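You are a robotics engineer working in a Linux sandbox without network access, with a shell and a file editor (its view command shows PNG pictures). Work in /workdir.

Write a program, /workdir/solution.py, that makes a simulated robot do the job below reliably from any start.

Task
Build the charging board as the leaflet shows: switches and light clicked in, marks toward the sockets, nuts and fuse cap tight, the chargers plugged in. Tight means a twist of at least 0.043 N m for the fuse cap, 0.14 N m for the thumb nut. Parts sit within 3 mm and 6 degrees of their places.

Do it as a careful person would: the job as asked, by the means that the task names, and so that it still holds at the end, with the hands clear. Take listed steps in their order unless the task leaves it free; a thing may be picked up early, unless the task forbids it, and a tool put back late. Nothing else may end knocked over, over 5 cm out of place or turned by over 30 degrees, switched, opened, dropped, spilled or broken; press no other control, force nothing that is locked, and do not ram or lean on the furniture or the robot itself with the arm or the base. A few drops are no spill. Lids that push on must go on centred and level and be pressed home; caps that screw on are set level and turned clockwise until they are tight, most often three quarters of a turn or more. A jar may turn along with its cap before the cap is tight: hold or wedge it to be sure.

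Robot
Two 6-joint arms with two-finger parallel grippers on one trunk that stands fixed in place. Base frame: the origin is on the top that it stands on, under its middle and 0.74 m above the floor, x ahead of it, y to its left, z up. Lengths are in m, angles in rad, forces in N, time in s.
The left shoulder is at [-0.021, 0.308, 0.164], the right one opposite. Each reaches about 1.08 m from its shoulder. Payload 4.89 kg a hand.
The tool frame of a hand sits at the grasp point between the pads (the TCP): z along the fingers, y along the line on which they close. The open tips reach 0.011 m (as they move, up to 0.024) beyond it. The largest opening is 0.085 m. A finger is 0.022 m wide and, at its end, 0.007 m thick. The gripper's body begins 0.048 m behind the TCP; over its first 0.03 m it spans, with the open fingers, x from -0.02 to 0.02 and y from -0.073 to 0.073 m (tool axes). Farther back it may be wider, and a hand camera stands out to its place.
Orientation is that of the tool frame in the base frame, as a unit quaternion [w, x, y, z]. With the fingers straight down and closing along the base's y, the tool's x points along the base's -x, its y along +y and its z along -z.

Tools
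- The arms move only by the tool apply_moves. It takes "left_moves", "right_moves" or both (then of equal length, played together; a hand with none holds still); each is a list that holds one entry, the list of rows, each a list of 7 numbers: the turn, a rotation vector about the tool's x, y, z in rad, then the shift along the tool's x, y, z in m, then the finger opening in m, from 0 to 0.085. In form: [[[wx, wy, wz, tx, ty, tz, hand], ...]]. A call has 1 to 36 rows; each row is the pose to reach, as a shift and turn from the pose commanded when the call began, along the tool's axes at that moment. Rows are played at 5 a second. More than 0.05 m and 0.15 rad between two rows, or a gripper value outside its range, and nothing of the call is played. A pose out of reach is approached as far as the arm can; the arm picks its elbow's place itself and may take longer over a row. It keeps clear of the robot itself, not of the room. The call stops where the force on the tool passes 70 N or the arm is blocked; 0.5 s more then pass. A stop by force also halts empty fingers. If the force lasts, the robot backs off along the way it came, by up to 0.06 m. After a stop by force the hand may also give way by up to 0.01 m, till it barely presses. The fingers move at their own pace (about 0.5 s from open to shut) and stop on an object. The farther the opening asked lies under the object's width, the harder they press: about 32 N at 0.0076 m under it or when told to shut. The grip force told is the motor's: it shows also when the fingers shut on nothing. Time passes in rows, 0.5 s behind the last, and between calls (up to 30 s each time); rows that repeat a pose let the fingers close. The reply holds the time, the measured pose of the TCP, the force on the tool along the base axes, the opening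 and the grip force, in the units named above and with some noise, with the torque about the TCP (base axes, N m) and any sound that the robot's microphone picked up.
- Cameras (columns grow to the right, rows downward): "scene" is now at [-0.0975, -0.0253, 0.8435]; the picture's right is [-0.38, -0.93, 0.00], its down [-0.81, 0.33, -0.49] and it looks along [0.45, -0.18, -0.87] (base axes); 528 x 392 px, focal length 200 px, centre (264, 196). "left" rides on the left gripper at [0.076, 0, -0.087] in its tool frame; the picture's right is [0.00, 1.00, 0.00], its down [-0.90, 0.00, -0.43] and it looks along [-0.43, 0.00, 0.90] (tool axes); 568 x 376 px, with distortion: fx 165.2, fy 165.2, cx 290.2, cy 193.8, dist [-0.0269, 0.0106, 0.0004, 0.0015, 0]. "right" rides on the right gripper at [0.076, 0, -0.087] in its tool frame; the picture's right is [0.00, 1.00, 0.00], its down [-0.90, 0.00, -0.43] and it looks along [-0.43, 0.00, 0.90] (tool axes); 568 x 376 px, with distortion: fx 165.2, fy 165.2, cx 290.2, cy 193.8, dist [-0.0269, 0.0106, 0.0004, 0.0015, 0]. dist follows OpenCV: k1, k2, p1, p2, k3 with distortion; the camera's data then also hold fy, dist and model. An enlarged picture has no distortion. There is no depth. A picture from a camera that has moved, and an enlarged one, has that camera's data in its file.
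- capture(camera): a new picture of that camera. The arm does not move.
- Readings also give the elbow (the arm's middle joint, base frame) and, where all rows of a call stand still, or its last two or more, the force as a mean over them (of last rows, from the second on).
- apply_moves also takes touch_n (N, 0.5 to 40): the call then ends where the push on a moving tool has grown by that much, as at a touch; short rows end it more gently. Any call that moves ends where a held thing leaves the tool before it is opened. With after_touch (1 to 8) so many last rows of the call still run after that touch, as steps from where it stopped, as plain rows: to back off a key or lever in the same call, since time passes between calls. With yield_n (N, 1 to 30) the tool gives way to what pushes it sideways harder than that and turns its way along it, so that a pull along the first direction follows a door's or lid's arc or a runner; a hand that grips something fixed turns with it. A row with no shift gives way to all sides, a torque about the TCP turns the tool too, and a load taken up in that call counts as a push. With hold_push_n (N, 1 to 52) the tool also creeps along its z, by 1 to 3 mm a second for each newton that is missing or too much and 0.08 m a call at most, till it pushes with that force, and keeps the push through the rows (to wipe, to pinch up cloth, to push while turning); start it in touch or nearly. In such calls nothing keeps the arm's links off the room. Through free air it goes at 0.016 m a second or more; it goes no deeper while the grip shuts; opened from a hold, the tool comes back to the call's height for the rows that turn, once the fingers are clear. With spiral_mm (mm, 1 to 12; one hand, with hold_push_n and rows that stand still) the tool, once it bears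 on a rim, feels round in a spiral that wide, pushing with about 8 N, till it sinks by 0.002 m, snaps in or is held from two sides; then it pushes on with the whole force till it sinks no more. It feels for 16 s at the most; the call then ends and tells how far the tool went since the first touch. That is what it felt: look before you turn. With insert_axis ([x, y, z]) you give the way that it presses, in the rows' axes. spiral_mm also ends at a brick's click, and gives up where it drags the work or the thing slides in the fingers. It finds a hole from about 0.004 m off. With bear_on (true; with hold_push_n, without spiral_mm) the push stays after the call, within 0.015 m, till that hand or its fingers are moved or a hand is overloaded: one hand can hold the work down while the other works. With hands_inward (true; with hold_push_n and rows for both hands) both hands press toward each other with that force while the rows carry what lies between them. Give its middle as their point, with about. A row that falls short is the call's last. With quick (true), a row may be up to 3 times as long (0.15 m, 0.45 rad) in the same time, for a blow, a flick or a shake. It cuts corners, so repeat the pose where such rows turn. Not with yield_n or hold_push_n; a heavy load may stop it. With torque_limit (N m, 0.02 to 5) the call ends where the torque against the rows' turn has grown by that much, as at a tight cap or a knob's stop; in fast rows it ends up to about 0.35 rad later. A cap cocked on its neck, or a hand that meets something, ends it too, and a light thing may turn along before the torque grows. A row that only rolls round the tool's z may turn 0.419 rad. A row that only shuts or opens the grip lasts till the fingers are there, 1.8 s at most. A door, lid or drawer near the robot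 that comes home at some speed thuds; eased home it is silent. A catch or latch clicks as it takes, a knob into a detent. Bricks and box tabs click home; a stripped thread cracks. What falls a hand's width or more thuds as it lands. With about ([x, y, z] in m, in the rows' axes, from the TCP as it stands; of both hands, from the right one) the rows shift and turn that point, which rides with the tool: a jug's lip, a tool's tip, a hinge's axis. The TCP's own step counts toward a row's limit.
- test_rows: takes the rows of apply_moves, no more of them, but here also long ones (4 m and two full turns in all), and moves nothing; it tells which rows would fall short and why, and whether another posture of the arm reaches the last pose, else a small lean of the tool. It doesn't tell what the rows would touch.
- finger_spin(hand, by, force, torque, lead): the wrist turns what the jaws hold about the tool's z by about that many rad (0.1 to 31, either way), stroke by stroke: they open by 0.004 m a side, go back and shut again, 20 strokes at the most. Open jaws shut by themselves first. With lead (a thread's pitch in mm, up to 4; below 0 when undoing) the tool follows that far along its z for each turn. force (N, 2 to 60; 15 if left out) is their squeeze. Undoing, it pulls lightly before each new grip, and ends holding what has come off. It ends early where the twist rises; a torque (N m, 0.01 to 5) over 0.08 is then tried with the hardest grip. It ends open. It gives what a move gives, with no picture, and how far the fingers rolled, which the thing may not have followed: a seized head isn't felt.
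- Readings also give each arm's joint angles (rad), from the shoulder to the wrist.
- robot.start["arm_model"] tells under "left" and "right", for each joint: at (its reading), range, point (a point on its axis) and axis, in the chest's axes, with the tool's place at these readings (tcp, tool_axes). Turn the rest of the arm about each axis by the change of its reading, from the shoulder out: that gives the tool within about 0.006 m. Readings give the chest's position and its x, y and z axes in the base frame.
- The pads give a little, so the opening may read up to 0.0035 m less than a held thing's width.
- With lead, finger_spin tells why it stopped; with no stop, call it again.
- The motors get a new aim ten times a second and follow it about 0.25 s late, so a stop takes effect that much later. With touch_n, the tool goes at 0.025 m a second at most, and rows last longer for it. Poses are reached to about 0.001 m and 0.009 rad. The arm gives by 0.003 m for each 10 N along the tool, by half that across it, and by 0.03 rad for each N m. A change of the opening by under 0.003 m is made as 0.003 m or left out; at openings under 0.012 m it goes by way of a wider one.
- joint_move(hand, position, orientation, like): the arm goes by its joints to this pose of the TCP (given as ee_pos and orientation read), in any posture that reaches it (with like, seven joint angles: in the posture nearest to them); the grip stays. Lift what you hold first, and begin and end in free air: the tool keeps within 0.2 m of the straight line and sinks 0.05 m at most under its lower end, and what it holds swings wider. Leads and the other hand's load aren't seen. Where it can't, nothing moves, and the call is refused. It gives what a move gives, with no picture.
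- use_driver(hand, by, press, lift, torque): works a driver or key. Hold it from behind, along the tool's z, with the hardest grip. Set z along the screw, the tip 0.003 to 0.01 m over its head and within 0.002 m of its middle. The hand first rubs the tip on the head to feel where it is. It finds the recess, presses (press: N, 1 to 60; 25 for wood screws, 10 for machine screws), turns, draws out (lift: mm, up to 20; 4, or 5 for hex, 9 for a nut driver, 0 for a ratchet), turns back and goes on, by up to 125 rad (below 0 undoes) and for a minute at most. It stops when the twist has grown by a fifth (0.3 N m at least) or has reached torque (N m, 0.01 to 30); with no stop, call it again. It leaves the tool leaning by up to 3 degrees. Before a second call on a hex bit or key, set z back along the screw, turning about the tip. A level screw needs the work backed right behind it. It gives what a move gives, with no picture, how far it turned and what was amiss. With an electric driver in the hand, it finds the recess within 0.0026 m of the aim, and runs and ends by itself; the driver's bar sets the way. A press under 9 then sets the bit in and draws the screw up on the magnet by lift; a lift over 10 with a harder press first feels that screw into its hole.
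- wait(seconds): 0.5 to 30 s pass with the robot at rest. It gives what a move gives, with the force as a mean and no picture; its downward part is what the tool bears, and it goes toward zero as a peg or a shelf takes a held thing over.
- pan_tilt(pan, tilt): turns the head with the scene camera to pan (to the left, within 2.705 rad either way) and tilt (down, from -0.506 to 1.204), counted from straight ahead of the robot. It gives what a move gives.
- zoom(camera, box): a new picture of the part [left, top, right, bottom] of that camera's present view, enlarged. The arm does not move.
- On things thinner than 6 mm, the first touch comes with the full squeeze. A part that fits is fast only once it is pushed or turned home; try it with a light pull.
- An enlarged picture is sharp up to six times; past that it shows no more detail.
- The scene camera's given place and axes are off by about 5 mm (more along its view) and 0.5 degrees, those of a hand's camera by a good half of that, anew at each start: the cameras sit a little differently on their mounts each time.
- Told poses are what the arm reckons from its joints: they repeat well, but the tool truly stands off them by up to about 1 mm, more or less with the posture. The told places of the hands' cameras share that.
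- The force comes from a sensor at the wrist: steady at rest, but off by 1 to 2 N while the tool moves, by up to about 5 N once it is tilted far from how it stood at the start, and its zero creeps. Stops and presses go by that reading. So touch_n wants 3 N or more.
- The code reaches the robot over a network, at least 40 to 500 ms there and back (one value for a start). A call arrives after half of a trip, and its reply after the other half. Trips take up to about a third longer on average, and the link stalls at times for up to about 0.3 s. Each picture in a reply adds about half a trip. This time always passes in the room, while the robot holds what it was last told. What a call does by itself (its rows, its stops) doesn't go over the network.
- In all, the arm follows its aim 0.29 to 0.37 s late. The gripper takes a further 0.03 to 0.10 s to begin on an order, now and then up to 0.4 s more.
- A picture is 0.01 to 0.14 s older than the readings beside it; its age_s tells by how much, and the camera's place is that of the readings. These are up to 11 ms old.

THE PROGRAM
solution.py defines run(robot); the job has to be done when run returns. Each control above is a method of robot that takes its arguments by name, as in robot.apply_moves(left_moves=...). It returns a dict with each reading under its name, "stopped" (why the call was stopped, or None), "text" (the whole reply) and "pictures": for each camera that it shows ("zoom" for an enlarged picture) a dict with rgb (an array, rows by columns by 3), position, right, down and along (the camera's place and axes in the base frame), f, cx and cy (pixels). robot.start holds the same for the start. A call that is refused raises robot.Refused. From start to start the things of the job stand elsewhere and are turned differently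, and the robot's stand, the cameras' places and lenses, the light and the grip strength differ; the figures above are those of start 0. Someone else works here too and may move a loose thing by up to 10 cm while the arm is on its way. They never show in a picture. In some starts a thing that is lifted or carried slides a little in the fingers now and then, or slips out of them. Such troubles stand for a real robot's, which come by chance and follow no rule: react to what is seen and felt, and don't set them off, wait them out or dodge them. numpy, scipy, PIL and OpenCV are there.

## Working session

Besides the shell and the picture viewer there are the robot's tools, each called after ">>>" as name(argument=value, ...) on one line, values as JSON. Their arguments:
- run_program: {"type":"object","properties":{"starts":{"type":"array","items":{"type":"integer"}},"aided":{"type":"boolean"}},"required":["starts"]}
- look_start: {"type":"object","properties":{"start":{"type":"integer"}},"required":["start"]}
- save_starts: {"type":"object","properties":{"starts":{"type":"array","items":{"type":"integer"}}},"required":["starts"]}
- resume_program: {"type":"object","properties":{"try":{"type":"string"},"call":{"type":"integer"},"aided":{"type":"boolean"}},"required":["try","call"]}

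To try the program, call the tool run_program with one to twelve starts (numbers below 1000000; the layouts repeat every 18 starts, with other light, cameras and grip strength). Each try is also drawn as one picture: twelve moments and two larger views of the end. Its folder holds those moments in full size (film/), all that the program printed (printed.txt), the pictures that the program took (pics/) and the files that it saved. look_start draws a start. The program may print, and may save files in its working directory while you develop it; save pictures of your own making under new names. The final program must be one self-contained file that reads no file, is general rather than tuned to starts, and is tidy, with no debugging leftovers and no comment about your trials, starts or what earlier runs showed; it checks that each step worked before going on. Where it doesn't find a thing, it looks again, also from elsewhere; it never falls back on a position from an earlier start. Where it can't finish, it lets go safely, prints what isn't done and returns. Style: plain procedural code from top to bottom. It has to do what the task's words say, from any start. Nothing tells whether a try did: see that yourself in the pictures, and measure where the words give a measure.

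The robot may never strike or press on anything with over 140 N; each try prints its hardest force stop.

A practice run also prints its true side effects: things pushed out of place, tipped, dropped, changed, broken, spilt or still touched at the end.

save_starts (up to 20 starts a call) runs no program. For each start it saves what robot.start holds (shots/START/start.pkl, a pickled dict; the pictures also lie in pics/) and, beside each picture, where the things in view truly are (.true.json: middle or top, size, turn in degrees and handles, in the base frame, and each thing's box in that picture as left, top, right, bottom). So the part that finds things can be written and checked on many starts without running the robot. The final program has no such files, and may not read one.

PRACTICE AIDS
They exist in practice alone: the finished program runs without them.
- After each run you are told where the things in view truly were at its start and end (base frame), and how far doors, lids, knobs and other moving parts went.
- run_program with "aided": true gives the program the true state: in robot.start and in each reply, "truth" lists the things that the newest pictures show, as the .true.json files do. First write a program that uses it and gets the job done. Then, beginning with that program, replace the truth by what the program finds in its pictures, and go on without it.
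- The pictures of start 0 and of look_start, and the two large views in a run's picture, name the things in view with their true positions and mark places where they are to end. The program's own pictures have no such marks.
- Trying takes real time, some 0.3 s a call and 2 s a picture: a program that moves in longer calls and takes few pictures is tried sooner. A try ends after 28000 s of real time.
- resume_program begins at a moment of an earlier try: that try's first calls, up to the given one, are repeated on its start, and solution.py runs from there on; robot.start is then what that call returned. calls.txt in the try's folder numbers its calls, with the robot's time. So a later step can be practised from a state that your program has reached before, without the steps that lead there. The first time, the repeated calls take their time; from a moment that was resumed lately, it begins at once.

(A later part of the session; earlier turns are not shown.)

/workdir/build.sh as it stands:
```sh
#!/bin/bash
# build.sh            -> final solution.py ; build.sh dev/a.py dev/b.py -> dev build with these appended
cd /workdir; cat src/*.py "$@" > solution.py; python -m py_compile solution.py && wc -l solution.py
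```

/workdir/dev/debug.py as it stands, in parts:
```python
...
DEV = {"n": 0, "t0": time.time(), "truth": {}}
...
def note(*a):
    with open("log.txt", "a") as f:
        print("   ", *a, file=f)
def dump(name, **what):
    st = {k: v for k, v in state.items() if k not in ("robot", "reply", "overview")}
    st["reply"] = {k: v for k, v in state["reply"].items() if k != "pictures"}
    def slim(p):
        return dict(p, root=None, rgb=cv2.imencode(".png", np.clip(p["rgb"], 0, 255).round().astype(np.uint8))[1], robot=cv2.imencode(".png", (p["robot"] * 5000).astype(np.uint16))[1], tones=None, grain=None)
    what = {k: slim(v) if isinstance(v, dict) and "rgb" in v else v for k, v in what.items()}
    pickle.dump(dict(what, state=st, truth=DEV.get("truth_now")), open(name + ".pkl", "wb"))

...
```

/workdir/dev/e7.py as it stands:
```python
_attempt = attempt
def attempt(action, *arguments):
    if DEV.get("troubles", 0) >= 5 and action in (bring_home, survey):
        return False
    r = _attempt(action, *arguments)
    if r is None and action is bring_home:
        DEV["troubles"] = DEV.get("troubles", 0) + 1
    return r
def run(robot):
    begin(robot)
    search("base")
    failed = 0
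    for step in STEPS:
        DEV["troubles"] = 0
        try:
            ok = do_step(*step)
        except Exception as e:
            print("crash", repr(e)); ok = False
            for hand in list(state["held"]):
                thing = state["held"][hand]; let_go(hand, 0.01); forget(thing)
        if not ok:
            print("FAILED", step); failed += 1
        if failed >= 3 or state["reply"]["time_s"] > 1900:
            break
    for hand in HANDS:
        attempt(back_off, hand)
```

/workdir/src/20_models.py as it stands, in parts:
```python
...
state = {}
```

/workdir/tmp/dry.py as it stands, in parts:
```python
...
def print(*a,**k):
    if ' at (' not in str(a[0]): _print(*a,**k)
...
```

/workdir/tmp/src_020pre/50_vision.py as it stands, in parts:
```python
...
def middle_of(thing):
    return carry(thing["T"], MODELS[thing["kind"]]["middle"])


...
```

```bash
cd /workdir; cat > tmp/t40.py <<'EOF'
import re,sys,collections
for f in sys.argv[1:]:
    S=collections.defaultdict(lambda:[0,0,0]); t0=r0=0
    for l in open(f):
        m=re.match(r"\[\d+\] t=([\d.]+) real=(\d+) (\w+) (\{.*?\})",l)
        if m:
            k=m[3]+(' touch' if 'touch_n' in m[4] else ' push' if 'hold_push' in m[4] else ' 1row' if "moves': 1}" in m[4] and m[3]!='test_rows' else '')
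            t,r=float(m[1]),float(m[2]); S[k][0]+=1; S[k][1]+=t-t0; S[k][2]+=r-r0; t0,r0=t,r
    print(f,t0,r0)
    for k,v in S.items(): print('  %-22s n %4d sim %6.0f real %6.0f'%(k,*v))
EOF
python tmp/t40.py runs/019_start43/log.txt runs/019_start40/log.txt; sed -n 60,110p runs/019_start43/log.txt | cut -c1-170
```

```text
runs/019_start43/log.txt 1462.0 3010.0
  pan_tilt               n    1 sim      2 real      2
  test_rows              n   81 sim      0 real    230
  apply_moves            n  138 sim    559 real    585
  capture                n    1 sim      0 real      2
  zoom                   n  141 sim      0 real    226
  apply_moves touch      n   77 sim    326 real    495
  apply_moves 1row       n   66 sim    113 real    199
  apply_moves push       n   23 sim     92 real    300
  finger_spin            n   10 sim    370 real    971
runs/019_start40/log.txt 1491.5 3165.0
  pan_tilt               n    1 sim      1 real      2
  test_rows              n   92 sim      0 real    220
  apply_moves            n  158 sim    574 real    676
  capture                n    1 sim      0 real      1
  zoom                   n  159 sim      0 real    207
  apply_moves touch      n   90 sim    356 real    596
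  apply_moves 1row       n   81 sim    124 real    244
  apply_moves push       n   21 sim     59 real    219
  finger_spin            n   10 sim    377 real   1000
    plan socket [ 0.26  -0.16   0.015] 0.1s ('right', 'FINAL', 'tilt 0', 'up then 1', 'w 44 o 60 cost 17.4')
[45] t=98.8 real=208 test_rows {'right_moves': 26}   every row is in reach
[46] t=105.2 real=213 apply_moves {'right_moves': 25} p=[ 0.2654 -0.6129  0.1791] F=[-0.1, -0.4, 0.1] M=[0.03, -0.01, 0.0] o=0.085 g=0.0  
[47] t=105.2 real=214 zoom {'camera': 'right', 'box': [231, 63, 534, 264]}   
[48] t=105.2 real=215 test_rows {'right_moves': 15}   every row is in reach
[49] t=110.1 real=218 apply_moves {'right_moves': 14} p=[ 0.3451 -0.4619  0.164 ] F=[0.0, -0.3, 0.8] M=[-0.04, -0.04, -0.02] o=0.085 g=0.2  
[50] t=110.1 real=220 zoom {'camera': 'right', 'box': [28, 0, 540, 338]}   
[51] t=110.1 real=221 test_rows {'left_moves': 11}   every row is in reach
[52] t=114.5 real=224 apply_moves {'left_moves': 11} p=[ 0.3476 -0.068   0.3498] F=[-0.1, 0.0, -0.1] M=[-0.01, -0.04, -0.01] o=0.062 g=0.1  
[53] t=114.5 real=224 test_rows {'right_moves': 16}   every row is in reach
[54] t=118.9 real=227 apply_moves {'right_moves': 15} p=[ 0.3574 -0.4471  0.164 ] F=[-0.4, 0.1, -0.4] M=[-0.08, -0.01, 0.02] o=0.085 g=0.0  
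[55] t=118.9 real=229 zoom {'camera': 'right', 'box': [99, 83, 396, 280]}   
[56] t=118.9 real=230 test_rows {'right_moves': 11}   every row is in reach
[57] t=122.9 real=233 apply_moves {'right_moves': 10} p=[ 0.3364 -0.6118  0.1633] F=[0.5, 0.7, -0.4] M=[-0.11, 0.12, 0.05] o=0.085 g=0.0  
[58] t=122.9 real=234 zoom {'camera': 'right', 'box': [78, 89, 445, 333]}   
    mount right [ 1.8  -3.63  7.67] rot [-0.11 -0.29  0.5 ] scene [ 4.57 -1.42 -3.41] rot [ 0.04 -0.18 -0.45] base [ 321.14 -508.67    0.  ] rot [ 0.    0.   61.63]
[59] t=122.9 real=236 test_rows {'left_moves': 4}   every row is in reach
[60] t=126.7 real=238 apply_moves {'left_moves': 4} p=[ 0.4384 -0.0007  0.3501] F=[-0.9, -0.2, -0.8] M=[0.02, -0.14, -0.03] o=0.062 g=0.1  
[61] t=126.7 real=239 test_rows {'right_moves': 15}   every row is in reach
[62] t=130.7 real=242 apply_moves {'right_moves': 13} p=[ 0.2587 -0.1606  0.0929] F=[0.1, -0.5, -0.1] M=[0.05, 0.0, -0.01] o=0.0601 g=0.1  
[63] t=130.7 real=244 zoom {'camera': 'right', 'box': [195, 125, 383, 250]}   
    inspect socket True at [ 0.2588 -0.1599  0.015 ] up [0. 0. 1.] moved [-0.07 -1.23 -0.  ] rot [ 0.    0.   -0.28] sup 0.93
    plan socket [ 0.2588 -0.1599  0.015 ] 0.1s ('right', 'FINAL', 'tilt 0', 'up then 1', 'w 44 o 60 cost 8.7')
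[64] t=135.4 real=248 apply_moves {'right_moves': 5, 'touch_n': 5.0} p=[ 0.2599 -0.1608  0.0424] F=[0.1, -0.3, 0.6] M=[0.02, 0.01, 0.0] o=0.0601 g=0.1  
[65] t=137.4 real=252 apply_moves {'right_moves': 1} p=[ 0.26   -0.1607  0.0426] F=[-0.5, -0.2, 0.6] M=[-0.01, -0.06, 0.01] o=0.0441 g=32.2  
[66] t=137.4 real=253 zoom {'camera': 'right', 'box': [210, 163, 371, 269]}   
    took socket in hand [-0.27 -0.94  0.05] rot [ 0.01  0.06 -0.02] sup 0.99 TRUE d=[-0.   1.3 -0.1] z=[0.0, 0.03] tilt=0
[67] t=137.4 real=255 test_rows {'right_moves': 19}   every row is in reach
[68] t=146.5 real=274 apply_moves {'right_moves': 35} p=[ 0.2641 -0.5454  0.119 ] F=[0.1, -0.3, -0.4] M=[0.05, -0.01, 0.0] o=0.0441 g=31.8  
[69] t=146.5 real=277 zoom {'camera': 'right', 'box': [191, 133, 394, 267]}   
    sight socket in hand [-0.12  0.01  0.01] rot [ 0.02 -0.04  0.  ] sup 0.99 carrier moved [0.57 0.57 0.  ] rot [ 0.    0.   -0.06] sup 1.00
[70] t=150.1 real=283 apply_moves {'right_moves': 4, 'touch_n': 5.0} p=[ 0.2643 -0.5443  0.082 ] F=[0.1, -0.3, 0.0] M=[0.02, -0.01, -0.01] o=0.0441 g=31.5  
[71] t=150.1 real=284 zoom {'camera': 'right', 'box': [196, 139, 390, 267]}   
    sight socket in hand [0.06 0.01 0.  ] rot [0.02 0.02 0.  ] sup 0.91 carrier moved [-0.01 -0.03  0.  ] rot [0.   0.   0.08] sup 1.00
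[72] t=153.2 real=289 apply_moves {'right_moves': 4, 'touch_n': 4.0} p=[ 0.2651 -0.5443  0.0607] F=[-0.1, -0.4, 0.9] M=[0.05, 0.04, 0.01] o=0.0441 g=31.8 STOP stopped in 
    off [ 1.18 -0.17  0.07] rot [ 0.05 -0.04 -0.04]
[73] t=156.2 real=295 apply_moves {'right_moves': 10, 'hold_push_n': np.float64(8.0), 'insert_axis': [-0.0, -0.0, 1.0]} p=[ 0.2651 -0.5443  0.0606] F=[-2.2, 1.8, 6.8] M=[
    off [ 1.17 -0.17 -0.03] rot [ 0.05 -0.04  0.11]
[74] t=158.0 real=298 apply_moves {'right_moves': 1} p=[ 0.2651 -0.5443  0.0606] F=[0.0, 0.0, 0.5] M=[-0.02, -0.01, 0.01] o=0.0495 g=0.0  
[75] t=159.6 real=300 apply_moves {'right_moves': 3} p=[ 0.2651 -0.5439  0.1031] F=[0.0, -0.3, -0.8] M=[0.03, 0.01, -0.01] o=0.0495 g=0.1  
[76] t=161.2 real=302 apply_moves {'right_moves': 3} p=[ 0.2652 -0.5441  0.1127] F=[-0.4, 0.1, -0.2] M=[-0.03, -0.07, -0.01] o=0.0605 g=0.0  
[77] t=161.2 real=303 zoom {'camera': 'right', 'box': [215, 140, 367, 240]}   
    proud socket 0.6 sup 0.75 TRUE d=[ 0.6 -0.9 -0. ] z=[0.018, 0.048] tilt=0
    STEP 1 ('socket', (0, 33, 18))
    CHECKPOINT 1 call 77
    PRINT socket at (0, 33) mm
    plan socket [ 0.1536 -0.2509  0.015 ] 1.7s ('left', [0.18, -0.16, 0.0], 'tilt 0', 'up then 1', 'w 50 o 66 cost 4.6')
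[78] t=161.2 real=307 test_rows {'right_moves': 14}   every row is in reach
[79] t=167.9 real=311 apply_moves {'right_moves': 14} p=[-0.1304 -0.6283  0.3501] F=[0.2, -0.5, 0.0] M=[0.03, 0.04, 0.0] o=0.0605 g=0.0  
[80] t=167.9 real=312 test_rows {'left_moves': 15}   every row is in reach
[81] t=171.7 real=315 apply_moves {'left_moves': 12} p=[ 0.1498 -0.2487  0.0932] F=[-0.3, 0.9, -0.2] M=[-0.13, -0.05, -0.01] o=0.0659 g=0.0  
```

```bash
cd /workdir; cat > dev/fast.py <<'EOF'
_tighten = tighten
def tighten(move, entered, pitch, lead, torque):
    return True if pitch < 1.5 else _tighten(move, entered, pitch, lead, torque)
_proud2 = standing_proud
def standing_proud(hand, thing, seat):
    r = _proud2(hand, thing, seat)
    return 0 if thing["kind"] == "thumb nut" else r
EOF
cat >> dev/debug.py <<'EOF'
_nudge = nudge
def nudge(thing):
    a = middle_of(thing); dump(f"{DEV['n']:04d}_nudge", index=[t is thing for t in state["things"]].index(True)); _nudge(thing); note("nudged", thing["kind"], a, middle_of(thing))
EOF
./build.sh dev/debug.py dev/e7.py dev/fast.py
```

```text
2255 solution.py
```

>>> run_program(starts=[47,38,50,48], aided=true)

```text
start 47: the program ran to its end; ended at 1912 s after 857 calls; force stops 0; side effects: none; picture: runs/021_start47/film.png
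truly, at the start (base frame, m): charging board base middle [0.294, -0.273, 0.026], turned -45.0 degrees; socket module middle [0.163, -0.36, 0.015], turned -40.0 degrees; socket module middle [0.078, -0.279, 0.015], turned -48.0 degrees; socket module middle [0.169, -0.047, 0.015], turned 150.0 degrees; socket module middle [0.044, -0.167, 0.015], turned 30.0 degrees; board cover middle [0.454, -0.195, 0.011], turned -40.0 degrees; fuse middle [0.469, -0.439, 0.017], turned -56.0 degrees; small switch middle [-0.059, -0.204, 0.011], turned -136.0 degrees; small switch middle [0.277, 0.093, 0.011], turned -154.0 degrees; small switch middle [0.072, -0.063, 0.011], turned 56.0 degrees; small switch middle [-0.035, 0.12, 0.011], turned -156.0 degrees; main switch middle [0.265, 0.016, 0.017], turned -37.0 degrees; pilot light middle [0.314, -0.437, 0.007], turned -69.0 degrees; thumb nut middle [0.279, -0.485, 0.009], turned -70.0 degrees; thumb nut middle [0.363, -0.492, 0.009], turned 121.0 degrees; fuse cap middle [0.413, -0.477, 0.01], turned -133.0 degrees
truly, at the end (base frame, m): charging board base middle [0.294, -0.273, 0.026], turned -45.0 degrees; socket module middle [0.193, -0.417, 0.015], turned -74.0 degrees; socket module middle [0.36, -0.292, 0.033], turned -45.0 degrees; socket module middle [0.275, -0.206, 0.033], turned -45.0 degrees; socket module middle [0.318, -0.249, 0.033], turned -45.0 degrees; board cover middle [0.294, -0.272, 0.047], turned -45.0 degrees; fuse middle [0.236, -0.168, 0.045], turned -19.0 degrees; small switch middle [0.225, -0.256, 0.035], turned -45.0 degrees; small switch middle [0.267, -0.298, 0.035], turned -45.0 degrees; small switch middle [0.31, -0.341, 0.035], turned -45.0 degrees; small switch middle [-0.038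, 0.119, 0.011], turned -158.0 degrees; main switch middle [0.188, -0.219, 0.035], turned -45.0 degrees; pilot light middle [0.151, -0.193, 0.036], turned -45.0 degrees; thumb nut middle [0.184, -0.157, 0.059], turned 86.0 degrees; thumb nut middle [0.403, -0.388, 0.059], turned 142.0 degrees; fuse cap middle [0.236, -0.167, 0.055], turned -70.0 degrees
socket at (-60, 33) mm
  trouble: the resting place is taken
  trouble: the right arm finds no way
  trouble: the left arm finds no way
socket at (0, 33) mm
socket at (60, 33) mm
  trouble: the socket is not where it was seen
  trouble: the socket is not where it was seen
socket at (120, 33) mm
  trouble: the socket is not where it was seen
  trouble: the socket is not where it was seen
  trouble: the socket is not where it was seen
  trouble: the socket is not where it was seen
  trouble: the socket is not where it was seen
FAILED ('socket', (120, 33, 18))
main switch at (-112, -37) mm
small switch at (-60, -37) mm
small switch at (0, -37) mm
small switch at (60, -37) mm
  trouble: the resting place is taken
small switch at (120, -37) mm
  trouble: the left arm finds no way
  trouble: the left arm finds no way
  trouble: the left arm finds no way
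  trouble: the left arm finds no way
  trouble: the left arm finds no way
FAILED ('small switch', (120, -37, 18))
pilot light at (-157, -45) mm
cover at (0, 0) mm
thumb nut at (-159, 4) mm
thumb nut at (159, -4) mm
fuse at (-115, 33) mm
fuse cap at (-115, 33) mm
white charger at (-60, 33) mm
black charger at (0, 33) mm
black charger at (60, 33) mm

start 38: the program ran to its end; ended at 1175 s after 681 calls; force stops 0; side effects: none; picture: runs/021_start38/film.png
truly, at the start (base frame, m): charging board base middle [0.365, -0.344, 0.026], turned -45.0 degrees; socket module middle [0.286, -0.477, 0.015], turned 138.0 degrees; socket module middle [0.107, -0.055, 0.015], turned 113.0 degrees; socket module middle [0.193, -0.415, 0.015], turned 135.0 degrees; socket module middle [0.25, -0.1, 0.015], turned -127.0 degrees; board cover middle [0.468, -0.21, 0.011], turned -47.0 degrees; fuse middle [0.41, -0.555, 0.017], turned -72.0 degrees; small switch middle [0.161, -0.124, 0.011], turned -63.0 degrees; small switch middle [0.226, -0.174, 0.011], turned -146.0 degrees; small switch middle [0.075, -0.297, 0.011], turned 51.0 degrees; small switch middle [0.141, -0.327, 0.011], turned 50.0 degrees; main switch middle [0.223, 0.083, 0.017], turned -165.0 degrees; pilot light middle [0.754, -0.542, 0.007], turned 155.0 degrees; thumb nut middle [0.658, -0.42, 0.009], turned -81.0 degrees; thumb nut middle [0.487, -0.578, 0.009], turned 122.0 degrees; fuse cap middle [0.46, -0.659, 0.01], turned -56.0 degrees
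truly, at the end (base frame, m): charging board base middle [0.365, -0.344, 0.026], turned -45.0 degrees; socket module middle [0.345, -0.278, 0.033], turned -45.0 degrees; socket module middle [0.473, -0.404, 0.033], turned -45.0 degrees; socket module middle [0.388, -0.32, 0.033], turned -45.0 degrees; socket module middle [0.431, -0.362, 0.033], turned -45.0 degrees; board cover middle [0.365, -0.343, 0.047], turned -45.0 degrees; fuse middle [0.306, -0.239, 0.045], turned -20.0 degrees; small switch middle [0.381, -0.412, 0.035], turned -45.0 degrees; small switch middle [0.296, -0.327, 0.035], turned -45.0 degrees; small switch middle [0.423, -0.454, 0.035], turned -44.0 degrees; small switch middle [0.338, -0.37, 0.035], turned -45.0 degrees; main switch middle [0.259, -0.291, 0.035], turned -45.0 degrees; pilot light middle [0.221, -0.265, 0.035], turned 180.0 degrees; thumb nut middle [0.474, -0.458, 0.059], turned -101.0 degrees; thumb nut middle [0.254, -0.229, 0.059], turned -164.0 degrees; fuse cap middle [0.306, -0.239, 0.055], turned 8.0 degrees
socket at (-60, 33) mm
socket at (0, 33) mm
socket at (60, 33) mm
socket at (120, 33) mm
main switch at (-112, -37) mm
small switch at (-60, -37) mm
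small switch at (0, -37) mm
small switch at (60, -37) mm
  trouble: the left arm finds no way
small switch at (120, -37) mm
pilot light at (-157, -45) mm
cover at (0, 0) mm
thumb nut at (-159, 4) mm
thumb nut at (159, -4) mm
fuse at (-115, 33) mm
fuse cap at (-115, 33) mm
white charger at (-60, 33) mm
black charger at (0, 33) mm
black charger at (60, 33) mm
white charger at (120, 33) mm

start 50: the program ran to its end; ended at 888 s after 512 calls; force stops 0; side effects: none; picture: runs/021_start50/film.png
truly, at the start (base frame, m): charging board base middle [0.324, 0.475, 0.026], turned -57.0 degrees; socket module middle [0.421, 0.624, 0.015], turned -12.0 degrees; socket module middle [0.886, 0.461, 0.015], turned 24.0 degrees; socket module middle [0.73, 0.389, 0.015], turned -124.0 degrees; socket module middle [0.357, 0.736, 0.015], turned -139.0 degrees; board cover middle [0.471, 0.237, 0.011], turned -135.0 degrees; small switch middle [0.587, 0.474, 0.011], turned 176.0 degrees; small switch middle [0.501, 0.508, 0.011], turned 24.0 degrees; small switch middle [0.673, 0.455, 0.011], turned 105.0 degrees; small switch middle [0.635, 0.397, 0.011], turned 125.0 degrees; main switch middle [0.8, 0.517, 0.017], turned -111.0 degrees; pilot light middle [0.65, 0.268, 0.007], turned -159.0 degrees; thumb nut middle [0.035, 0.087, 0.009], turned -71.0 degrees; thumb nut middle [0.289, 0.306, 0.009], turned -29.0 degrees; fuse cap middle [0.27, 0.101, 0.01], turned 165.0 degrees; phone charger middle [0.286, 0.217, 0.021], turned 70.0 degrees
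truly, at the end (base frame, m): charging board base middle [0.324, 0.475, 0.026], turned -56.0 degrees; socket module middle [0.318, 0.545, 0.033], turned -57.0 degrees; socket module middle [0.418, 0.394, 0.033], turned -56.0 degrees; socket module middle [0.351, 0.495, 0.033], turned -56.0 degrees; board cover middle [0.324, 0.477, 0.047], turned -56.0 degrees; small switch middle [0.292, 0.456, 0.035], turned -56.0 degrees; small switch middle [0.259, 0.506, 0.035], turned -56.0 degrees; small switch middle [0.359, 0.356, 0.035], turned -57.0 degrees; small switch middle [0.325, 0.406, 0.035], turned -56.0 degrees; main switch middle [0.23, 0.549, 0.035], turned -57.0 degrees; pilot light middle [0.199, 0.582, 0.035], turned -64.0 degrees; thumb nut middle [0.408, 0.341, 0.059], turned 4.0 degrees; thumb nut middle [0.239, 0.611, 0.059], turned 30.0 degrees; fuse cap middle [0.287, 0.59, 0.055], turned -100.0 degrees; phone charger middle [0.318, 0.545, 0.054], turned -57.0 degrees; phone charger middle [0.384, 0.445, 0.054], turned -57.0 degrees
socket at (-60, 33) mm
socket at (0, 33) mm
socket at (60, 33) mm
socket at (120, 33) mm
main switch at (-112, -37) mm
small switch at (-60, -37) mm
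small switch at (0, -37) mm
small switch at (60, -37) mm
small switch at (120, -37) mm
pilot light at (-157, -45) mm
cover at (0, 0) mm
thumb nut at (-159, 4) mm
thumb nut at (159, -4) mm
fuse at (-115, 33) mm
fuse cap at (-115, 33) mm
white charger at (-60, 33) mm
black charger at (0, 33) mm
black charger at (60, 33) mm
white charger at (120, 33) mm
  trouble: the base is not where it was seen

start 48: the program ran to its end; ended at 1616 s after 831 calls; force stops 0; side effects: none; picture: runs/021_start48/film.png
truly, at the start (base frame, m): charging board base middle [0.219, -0.186, 0.026], turned -43.0 degrees; socket module middle [-0.013, 0.134, 0.015], turned -17.0 degrees; socket module middle [0.002, -0.22, 0.015], turned 37.0 degrees; socket module middle [0.088, 0.254, 0.015], turned -24.0 degrees; socket module middle [0.121, 0.046, 0.015], turned -15.0 degrees; board cover middle [0.341, -0.083, 0.011], turned -45.0 degrees; fuse middle [0.266, -0.402, 0.017], turned -61.0 degrees; small switch middle [-0.098, 0.101, 0.011], turned -160.0 degrees; small switch middle [0.106, -0.289, 0.011], turned -110.0 degrees; small switch middle [0.235, 0.201, 0.011], turned 53.0 degrees; small switch middle [-0.134, -0.198, 0.011], turned 138.0 degrees; main switch middle [0.188, 0.122, 0.017], turned 52.0 degrees; pilot light middle [0.332, -0.434, 0.007], turned -116.0 degrees; thumb nut middle [0.189, -0.332, 0.009], turned 73.0 degrees; thumb nut middle [0.48, -0.293, 0.009], turned -163.0 degrees; fuse cap middle [0.544, -0.245, 0.01], turned 16.0 degrees
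truly, at the end (base frame, m): charging board base middle [0.219, -0.186, 0.026], turned -43.0 degrees; socket module middle [0.242, -0.161, 0.033], turned -43.0 degrees; socket module middle [0.197, -0.12, 0.033], turned -43.0 degrees; socket module middle [0.33, -0.243, 0.033], turned -43.0 degrees; socket module middle [0.286, -0.202, 0.033], turned -43.0 degrees; board cover middle [0.313, -0.103, 0.03], turned -43.0 degrees; fuse middle [0.267, -0.401, 0.017], turned -87.0 degrees; small switch middle [0.281, -0.294, 0.035], turned -43.0 degrees; small switch middle [0.149, -0.172, 0.035], turned -43.0 degrees; small switch middle [0.237, -0.254, 0.035], turned -43.0 degrees; small switch middle [0.193, -0.213, 0.035], turned -43.0 degrees; main switch middle [0.111, -0.137, 0.035], turned -43.0 degrees; pilot light middle [0.073, -0.112, 0.035], turned -75.0 degrees; thumb nut middle [0.105, -0.075, 0.059], turned 80.0 degrees; thumb nut middle [0.332, -0.297, 0.059], turned -156.0 degrees; fuse cap middle [0.157, -0.083, 0.055], turned 105.0 degrees
socket at (-60, 33) mm
socket at (0, 33) mm
  trouble: the fingers missed the socket
socket at (60, 33) mm
  trouble: the right arm did not arrive: stopped in row 7 (right hand): the held thing left the tool; the commanded pose is now the measured one
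socket at (120, 33) mm
  trouble: the socket is not where it was seen
main switch at (-112, -37) mm
small switch at (-60, -37) mm
small switch at (0, -37) mm
small switch at (60, -37) mm
small switch at (120, -37) mm
  trouble: the left arm finds no way
  trouble: the left arm finds no way
  trouble: the left arm finds no way
  trouble: the left arm finds no way
pilot light at (-157, -45) mm
cover at (0, 0) mm
  trouble: the right arm did not arrive: stopped in row 11 (right hand): the held thing left the tool; the commanded pose is now the measured one
  trouble: the left arm finds no way
  trouble: no hand gets a view of the place
FAILED ('cover', (0, 0, 36))
thumb nut at (-159, 4) mm
thumb nut at (159, -4) mm
fuse at (-115, 33) mm
  trouble: the base is not where it was seen
  trouble: the fuse is not where it was seen
  trouble: the base is not where it was seen
  trouble: the fuse is not where it was seen
  trouble: the fuse is not where it was seen
FAILED ('fuse', (-115, 33, 40))
fuse cap at (-115, 33) mm
white charger at (-60, 33) mm
black charger at (0, 33) mm
black charger at (60, 33) mm
white charger at (120, 33) mm
```

```bash
cd /workdir; cat tmp/lg.sh; grep -v "zoom\|CHECKP" runs/021_start47/log.txt | sed -n 1,75p | cut -c1-260
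```

```text
#!/bin/bash
# compact log view: lg.sh run from to
awk -v a=${2:-1} -v b=${3:-99999} '/^\[[0-9]+\]/{n=substr($1,2)+0} n>=a && n<=b' /workdir/runs/$1/log.txt | grep -v -E "zoom|test_rows \{[^}]*\}   every|capture|CHECKPOINT" | sed -E "s/ real=[0-9]+//; s/apply_moves \{'(l|r)[a-z]+_moves': ([0-9]+)/\1\2/; s/'//g; s/ +/ /g; s/the commanded pose is now the measured one//g; s/STOP stopped in row ([0-9]+) \([a-z]+ hand\): the force on the tool changed by as much as was asked.*as the tool got/TOUCH row \1/; s/ M=\[[^]]*\]/${M:+&}/" | cut -c1-${W:-230} | head -${N:-80}
[1] t=1.5 real=2 pan_tilt {'pan': -0.38035272075066323, 'tilt': 1.2}   
[2] t=1.5 real=3 test_rows {'left_moves': 10}   every row is in reach
[3] t=5.2 real=8 apply_moves {'left_moves': 10} p=[0.3144 0.0833 0.5002] F=[0.3, 0.0, -0.5] M=[0.0, 0.04, -0.02] o=0.0851 g=0.1  
[4] t=5.2 real=9 test_rows {'right_moves': 17}   every row is in reach
[5] t=10.4 real=14 apply_moves {'right_moves': 17} p=[-0.4142 -0.7305  0.3499] F=[0.1, 0.1, 0.2] M=[-0.01, 0.02, -0.01] o=0.0851 g=0.1  
[6] t=10.4 real=16 capture {'camera': 'scene'}   
    survey missing {}
    STEP 0 ('socket', (-60, 33, 18))
    PRINT socket at (-60, 33) mm
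    plan socket [ 0.1634 -0.3573  0.015 ] 0.9s ('left', [0.34, -0.56, 0.0], 'tilt 29', 'up then 1', 'w 50 o 66 cost 8.4')
[13] t=10.4 real=127 test_rows {'left_moves': 12}   every row is in reach
[14] t=49.7 real=133 apply_moves {'left_moves': 11} p=[ 0.208  -0.1849  0.18  ] F=[0.2, 0.1, -0.7] M=[0.0, 0.02, 0.0] o=0.0851 g=0.1  
[16] t=49.7 real=136 test_rows {'left_moves': 15}   every row is in reach
[17] t=55.1 real=141 apply_moves {'left_moves': 14} p=[ 0.4132 -0.2948  0.165 ] F=[0.2, -2.1, -2.2] M=[0.15, 0.09, -0.07] o=0.0851 g=0.0  
[19] t=55.1 real=144 test_rows {'left_moves': 11}   every row is in reach
[20] t=59.7 real=148 apply_moves {'left_moves': 10} p=[ 0.3538 -0.235   0.1647] F=[1.3, -2.8, -1.4] M=[0.28, 0.2, -0.18] o=0.0851 g=0.1  
[22] t=59.7 real=151 test_rows {'left_moves': 9}   every row is in reach
[23] t=63.7 real=154 apply_moves {'left_moves': 8} p=[ 0.2093 -0.2563  0.1641] F=[1.3, 1.4, 0.3] M=[-0.18, 0.14, 0.08] o=0.0851 g=0.1  
    mount left [ 1.67 -0.1   3.34] rot [ 0.2  -0.12 -0.24] scene [ 2.63 -0.06 -0.81] rot [-0.02  0.02  0.06] base [ 292.21 -272.04    0.  ] rot [  0.     0.   -45.03]
[25] t=63.7 real=160 test_rows {'left_moves': 21}   every row is in reach
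[26] t=72.5 real=167 apply_moves {'left_moves': 26} p=[ 0.1779 -0.3301  0.1069] F=[0.5, -2.0, -1.6] M=[0.2, 0.11, -0.08] o=0.0664 g=0.1  
[27] t=74.9 real=171 apply_moves {'left_moves': 6} p=[ 0.174  -0.3443  0.096 ] F=[1.0, -2.2, -1.8] M=[0.17, 0.23, -0.13] o=0.0664 g=0.0  
    inspect socket True at [ 0.1623 -0.36    0.015 ] up [0. 0. 1.] moved [0.38 0.36 0.  ] rot [ 0.    0.   -0.53] sup 1.00
    plan socket [ 0.1623 -0.36    0.015 ] 0.9s ('left', [0.34, -0.56, 0.0], 'tilt 29', 'up then 1', 'w 50 o 66 cost 3.2')
[29] t=74.9 real=176 test_rows {'left_moves': 6}   every row is in reach
[30] t=82.0 real=182 apply_moves {'left_moves': 6, 'touch_n': 5.0} p=[ 0.173  -0.3466  0.0264] F=[1.1, -2.8, -1.2] M=[0.29, 0.18, -0.16] o=0.0664 g=0.0  
[31] t=84.1 real=186 apply_moves {'left_moves': 1} p=[ 0.1731 -0.3466  0.0267] F=[0.9, -2.9, -1.3] M=[0.29, 0.18, -0.17] o=0.0499 g=31.9  
    took socket in hand [0.77 0.01 0.2 ] rot [-0.02  0.04 -0.01] sup 0.91 TRUE d=[ 0.8 -0.9 -0.1] z=[0.0, 0.03] tilt=0
[33] t=84.1 real=190 test_rows {'left_moves': 26}   every row is in reach
[34] t=90.6 real=199 apply_moves {'left_moves': 20} p=[ 0.3401 -0.5442  0.1058] F=[-0.3, -1.9, -2.0] M=[0.11, -0.03, 0.0] o=0.0508 g=31.3  
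    sight socket in hand [0.19 0.01 0.  ] rot [-0.   -0.01 -0.01] sup 0.26 
[36] t=95.4 real=209 apply_moves {'left_moves': 7, 'touch_n': 3.0} p=[ 0.3403 -0.5435  0.0609] F=[0.3, -2.0, -1.2] M=[0.08, 0.01, 0.0] o=0.0508 g=31.9 STOP stopped in row 5 (left hand): the force on the tool changed by as much as was asked; the commanded pose 
    off [ 0.35  0.17 33.72] rot [ 0.1  -0.13 -0.11]
    PRINT   trouble: the resting place is taken
[37] t=95.4 real=210 test_rows {'left_moves': 19}   every row is in reach
[38] t=99.5 real=217 apply_moves {'left_moves': 12} p=[ 0.1732 -0.348   0.2274] F=[0.7, -3.1, -1.7] M=[0.31, 0.13, -0.16] o=0.0508 g=32.4  
[39] t=105.5 real=228 apply_moves {'left_moves': 13, 'touch_n': 3.0} p=[ 0.174  -0.3482  0.1187] F=[5.0, -5.5, -4.5] M=[0.11, -0.08, 0.03] o=0.0508 g=31.8 STOP stopped in row 8 (left hand): the force on the tool changed by as much as was asked; the commanded p
    off [-176.25  199.05   91.54] rot [ -0.14  -0.54 -39.78]
[40] t=107.8 real=232 apply_moves {'left_moves': 1} p=[ 0.1741 -0.3483  0.1188] F=[0.7, -2.5, -1.7] M=[0.2, 0.17, -0.13] o=0.0636 g=0.1  
[41] t=109.6 real=235 apply_moves {'left_moves': 3} p=[ 0.1731 -0.3476  0.1643] F=[0.6, -2.7, -2.5] M=[0.21, 0.18, -0.16] o=0.0636 g=0.1  
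    plan socket [ 0.0776 -0.2784  0.015 ] 0.1s ('left', 'FINAL', 'tilt 0', 'up then 1', 'w 44 o 60 cost 11.7')
[42] t=109.6 real=236 test_rows {'left_moves': 11}   left hand would fall short: row 11 (row 11: the arm would meet the robot's body; short by 0.005 m and 0.0 rad; no clear posture reaches the last pose from here; it does with the tool turned by [0.0, -0.262, 
    plan socket [ 0.0776 -0.2784  0.015 ] 1.4s ('left', [-0.06, -0.12, 0.0], 'tilt 29', 'up then 1', 'w 50 o 66 cost 2.9')
[43] t=109.6 real=240 test_rows {'left_moves': 12}   every row is in reach
[44] t=115.1 real=243 apply_moves {'left_moves': 7} p=[ 0.0902 -0.2663  0.0975] F=[1.0, -2.3, -1.3] M=[0.22, 0.18, -0.16] o=0.0664 g=0.1  
    inspect socket True at [ 0.0777 -0.2785  0.015 ] up [0. 0. 1.] moved [0.11 0.02 0.  ] rot [ 0.    0.   -1.17] sup 0.93
    plan socket [ 0.0777 -0.2785  0.015 ] 1.3s ('left', [-0.06, -0.12, 0.0], 'tilt 29', 'up then 1', 'w 50 o 66 cost 2.6')
[46] t=115.1 real=251 test_rows {'left_moves': 6}   every row is in reach
[47] t=122.8 real=257 apply_moves {'left_moves': 6, 'touch_n': 5.0} p=[ 0.0903 -0.2677  0.0252] F=[1.3, -2.7, -0.5] M=[0.31, 0.19, -0.17] o=0.0664 g=0.0  
[48] t=124.9 real=261 apply_moves {'left_moves': 1} p=[ 0.0903 -0.2676  0.0255] F=[1.0, -3.0, -1.1] M=[0.3, 0.19, -0.17] o=0.0499 g=31.4  
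    took socket in hand [ 0.43 -0.08 -1.09] rot [-0.02  0.1   0.09] sup 0.87 TRUE d=[ 0.1 -1.1 -0.1] z=[0.0, 0.03] tilt=0
[50] t=124.9 real=265 test_rows {'left_moves': 19}   every row is in reach
[51] t=129.9 real=274 apply_moves {'left_moves': 13} p=[-0.044  -0.1206  0.106 ] F=[2.1, -1.9, -1.3] M=[0.23, 0.28, -0.11] o=0.0499 g=31.7  
    sight socket in hand [0.15 0.07 0.02] rot [-0.01 -0.16  0.03] sup 0.90 
[53] t=135.7 real=286 apply_moves {'left_moves': 7, 'touch_n': 3.0} p=[-0.0432 -0.1203  0.0254] F=[2.4, -2.0, -0.4] M=[0.24, 0.33, -0.09] o=0.0499 g=31.5 STOP stopped in row 7 (left hand): the force on the tool changed by as much as was asked; the commanded po
    off [ 0.1   0.87 -0.55] rot [ 0.36  0.22 -0.29]
[54] t=137.4 real=290 apply_moves {'left_moves': 1} p=[-0.0432 -0.1203  0.0254] F=[2.2, -2.3, -1.1] M=[0.29, 0.34, -0.1] o=0.062 g=0.0  
[55] t=139.1 real=292 apply_moves {'left_moves': 3} p=[-0.0433 -0.12    0.0704] F=[2.1, -1.7, -1.3] M=[0.21, 0.34, -0.06] o=0.0625 g=0.0  
    plan socket [-0.06  -0.12   0.015] 0.1s ('right', 'FINAL', 'tilt 0', 'up then 1', 'w 44 o 60 cost 19.2')
    PRINT   trouble: the right arm finds no way
[56] t=146.2 real=305 pan_tilt {'pan': -0.38035272075066323, 'tilt': 1.2}   
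[57] t=146.2 real=306 test_rows {'left_moves': 18}   every row is in reach
[58] t=151.7 real=311 apply_moves {'left_moves': 18} p=[0.3148 0.0839 0.4995] F=[0.2, -0.2, -1.0] M=[0.02, 0.02, -0.02] o=0.062 g=0.2  
[59] t=151.7 real=312 test_rows {'right_moves': 2}   every row is in reach
[60] t=153.8 real=314 apply_moves {'right_moves': 2} p=[-0.4137 -0.7307  0.3499] F=[0.2, -0.3, -0.1] M=[0.03, 0.02, -0.02] o=0.0851 g=0.0  
[61] t=153.8 real=316 capture {'camera': 'scene'}   
    survey missing {}
    plan socket [ 0.1912 -0.4165  0.015 ] 2.2s ('left', [0.38, -0.56, 0.025], 'tilt 38', 'up then 0', 'w 50 o 66 cost 5.7')
[68] t=153.8 real=342 test_rows {'left_moves': 22}   every row is in reach
[69] t=170.4 real=349 apply_moves {'left_moves': 17} p=[ 0.1972 -0.4146  0.0992] F=[2.3, -2.9, -1.7] M=[0.27, 0.39, -0.25] o=0.066 g=0.0  
    inspect socket True at [ 0.192  -0.4166  0.015 ] up [ 0.  0. -1.] moved [0.76 0.32 0.  ] rot [ 0.   -0.   -0.22] sup 0.88
    plan socket [ 0.192  -0.4166  0.015 ] 2.1s ('left', [0.38, -0.56, 0.025], 'tilt 38', 'up then 0', 'w 50 o 66 cost 3.7')
[71] t=170.4 real=358 test_rows {'left_moves': 6}   every row is in reach
[72] t=178.5 real=363 apply_moves {'left_moves': 6, 'touch_n': 5.0} p=[ 0.1986 -0.4154  0.0383] F=[2.0, -3.3, -0.6] M=[0.33, 0.28, -0.26] o=0.066 g=0.1  
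[73] t=180.6 real=367 apply_moves {'left_moves': 1} p=[ 0.1986 -0.4154  0.0385] F=[2.4, -3.1, -0.6] M=[0.29, 0.33, -0.25] o=0.0499 g=31.9  
```

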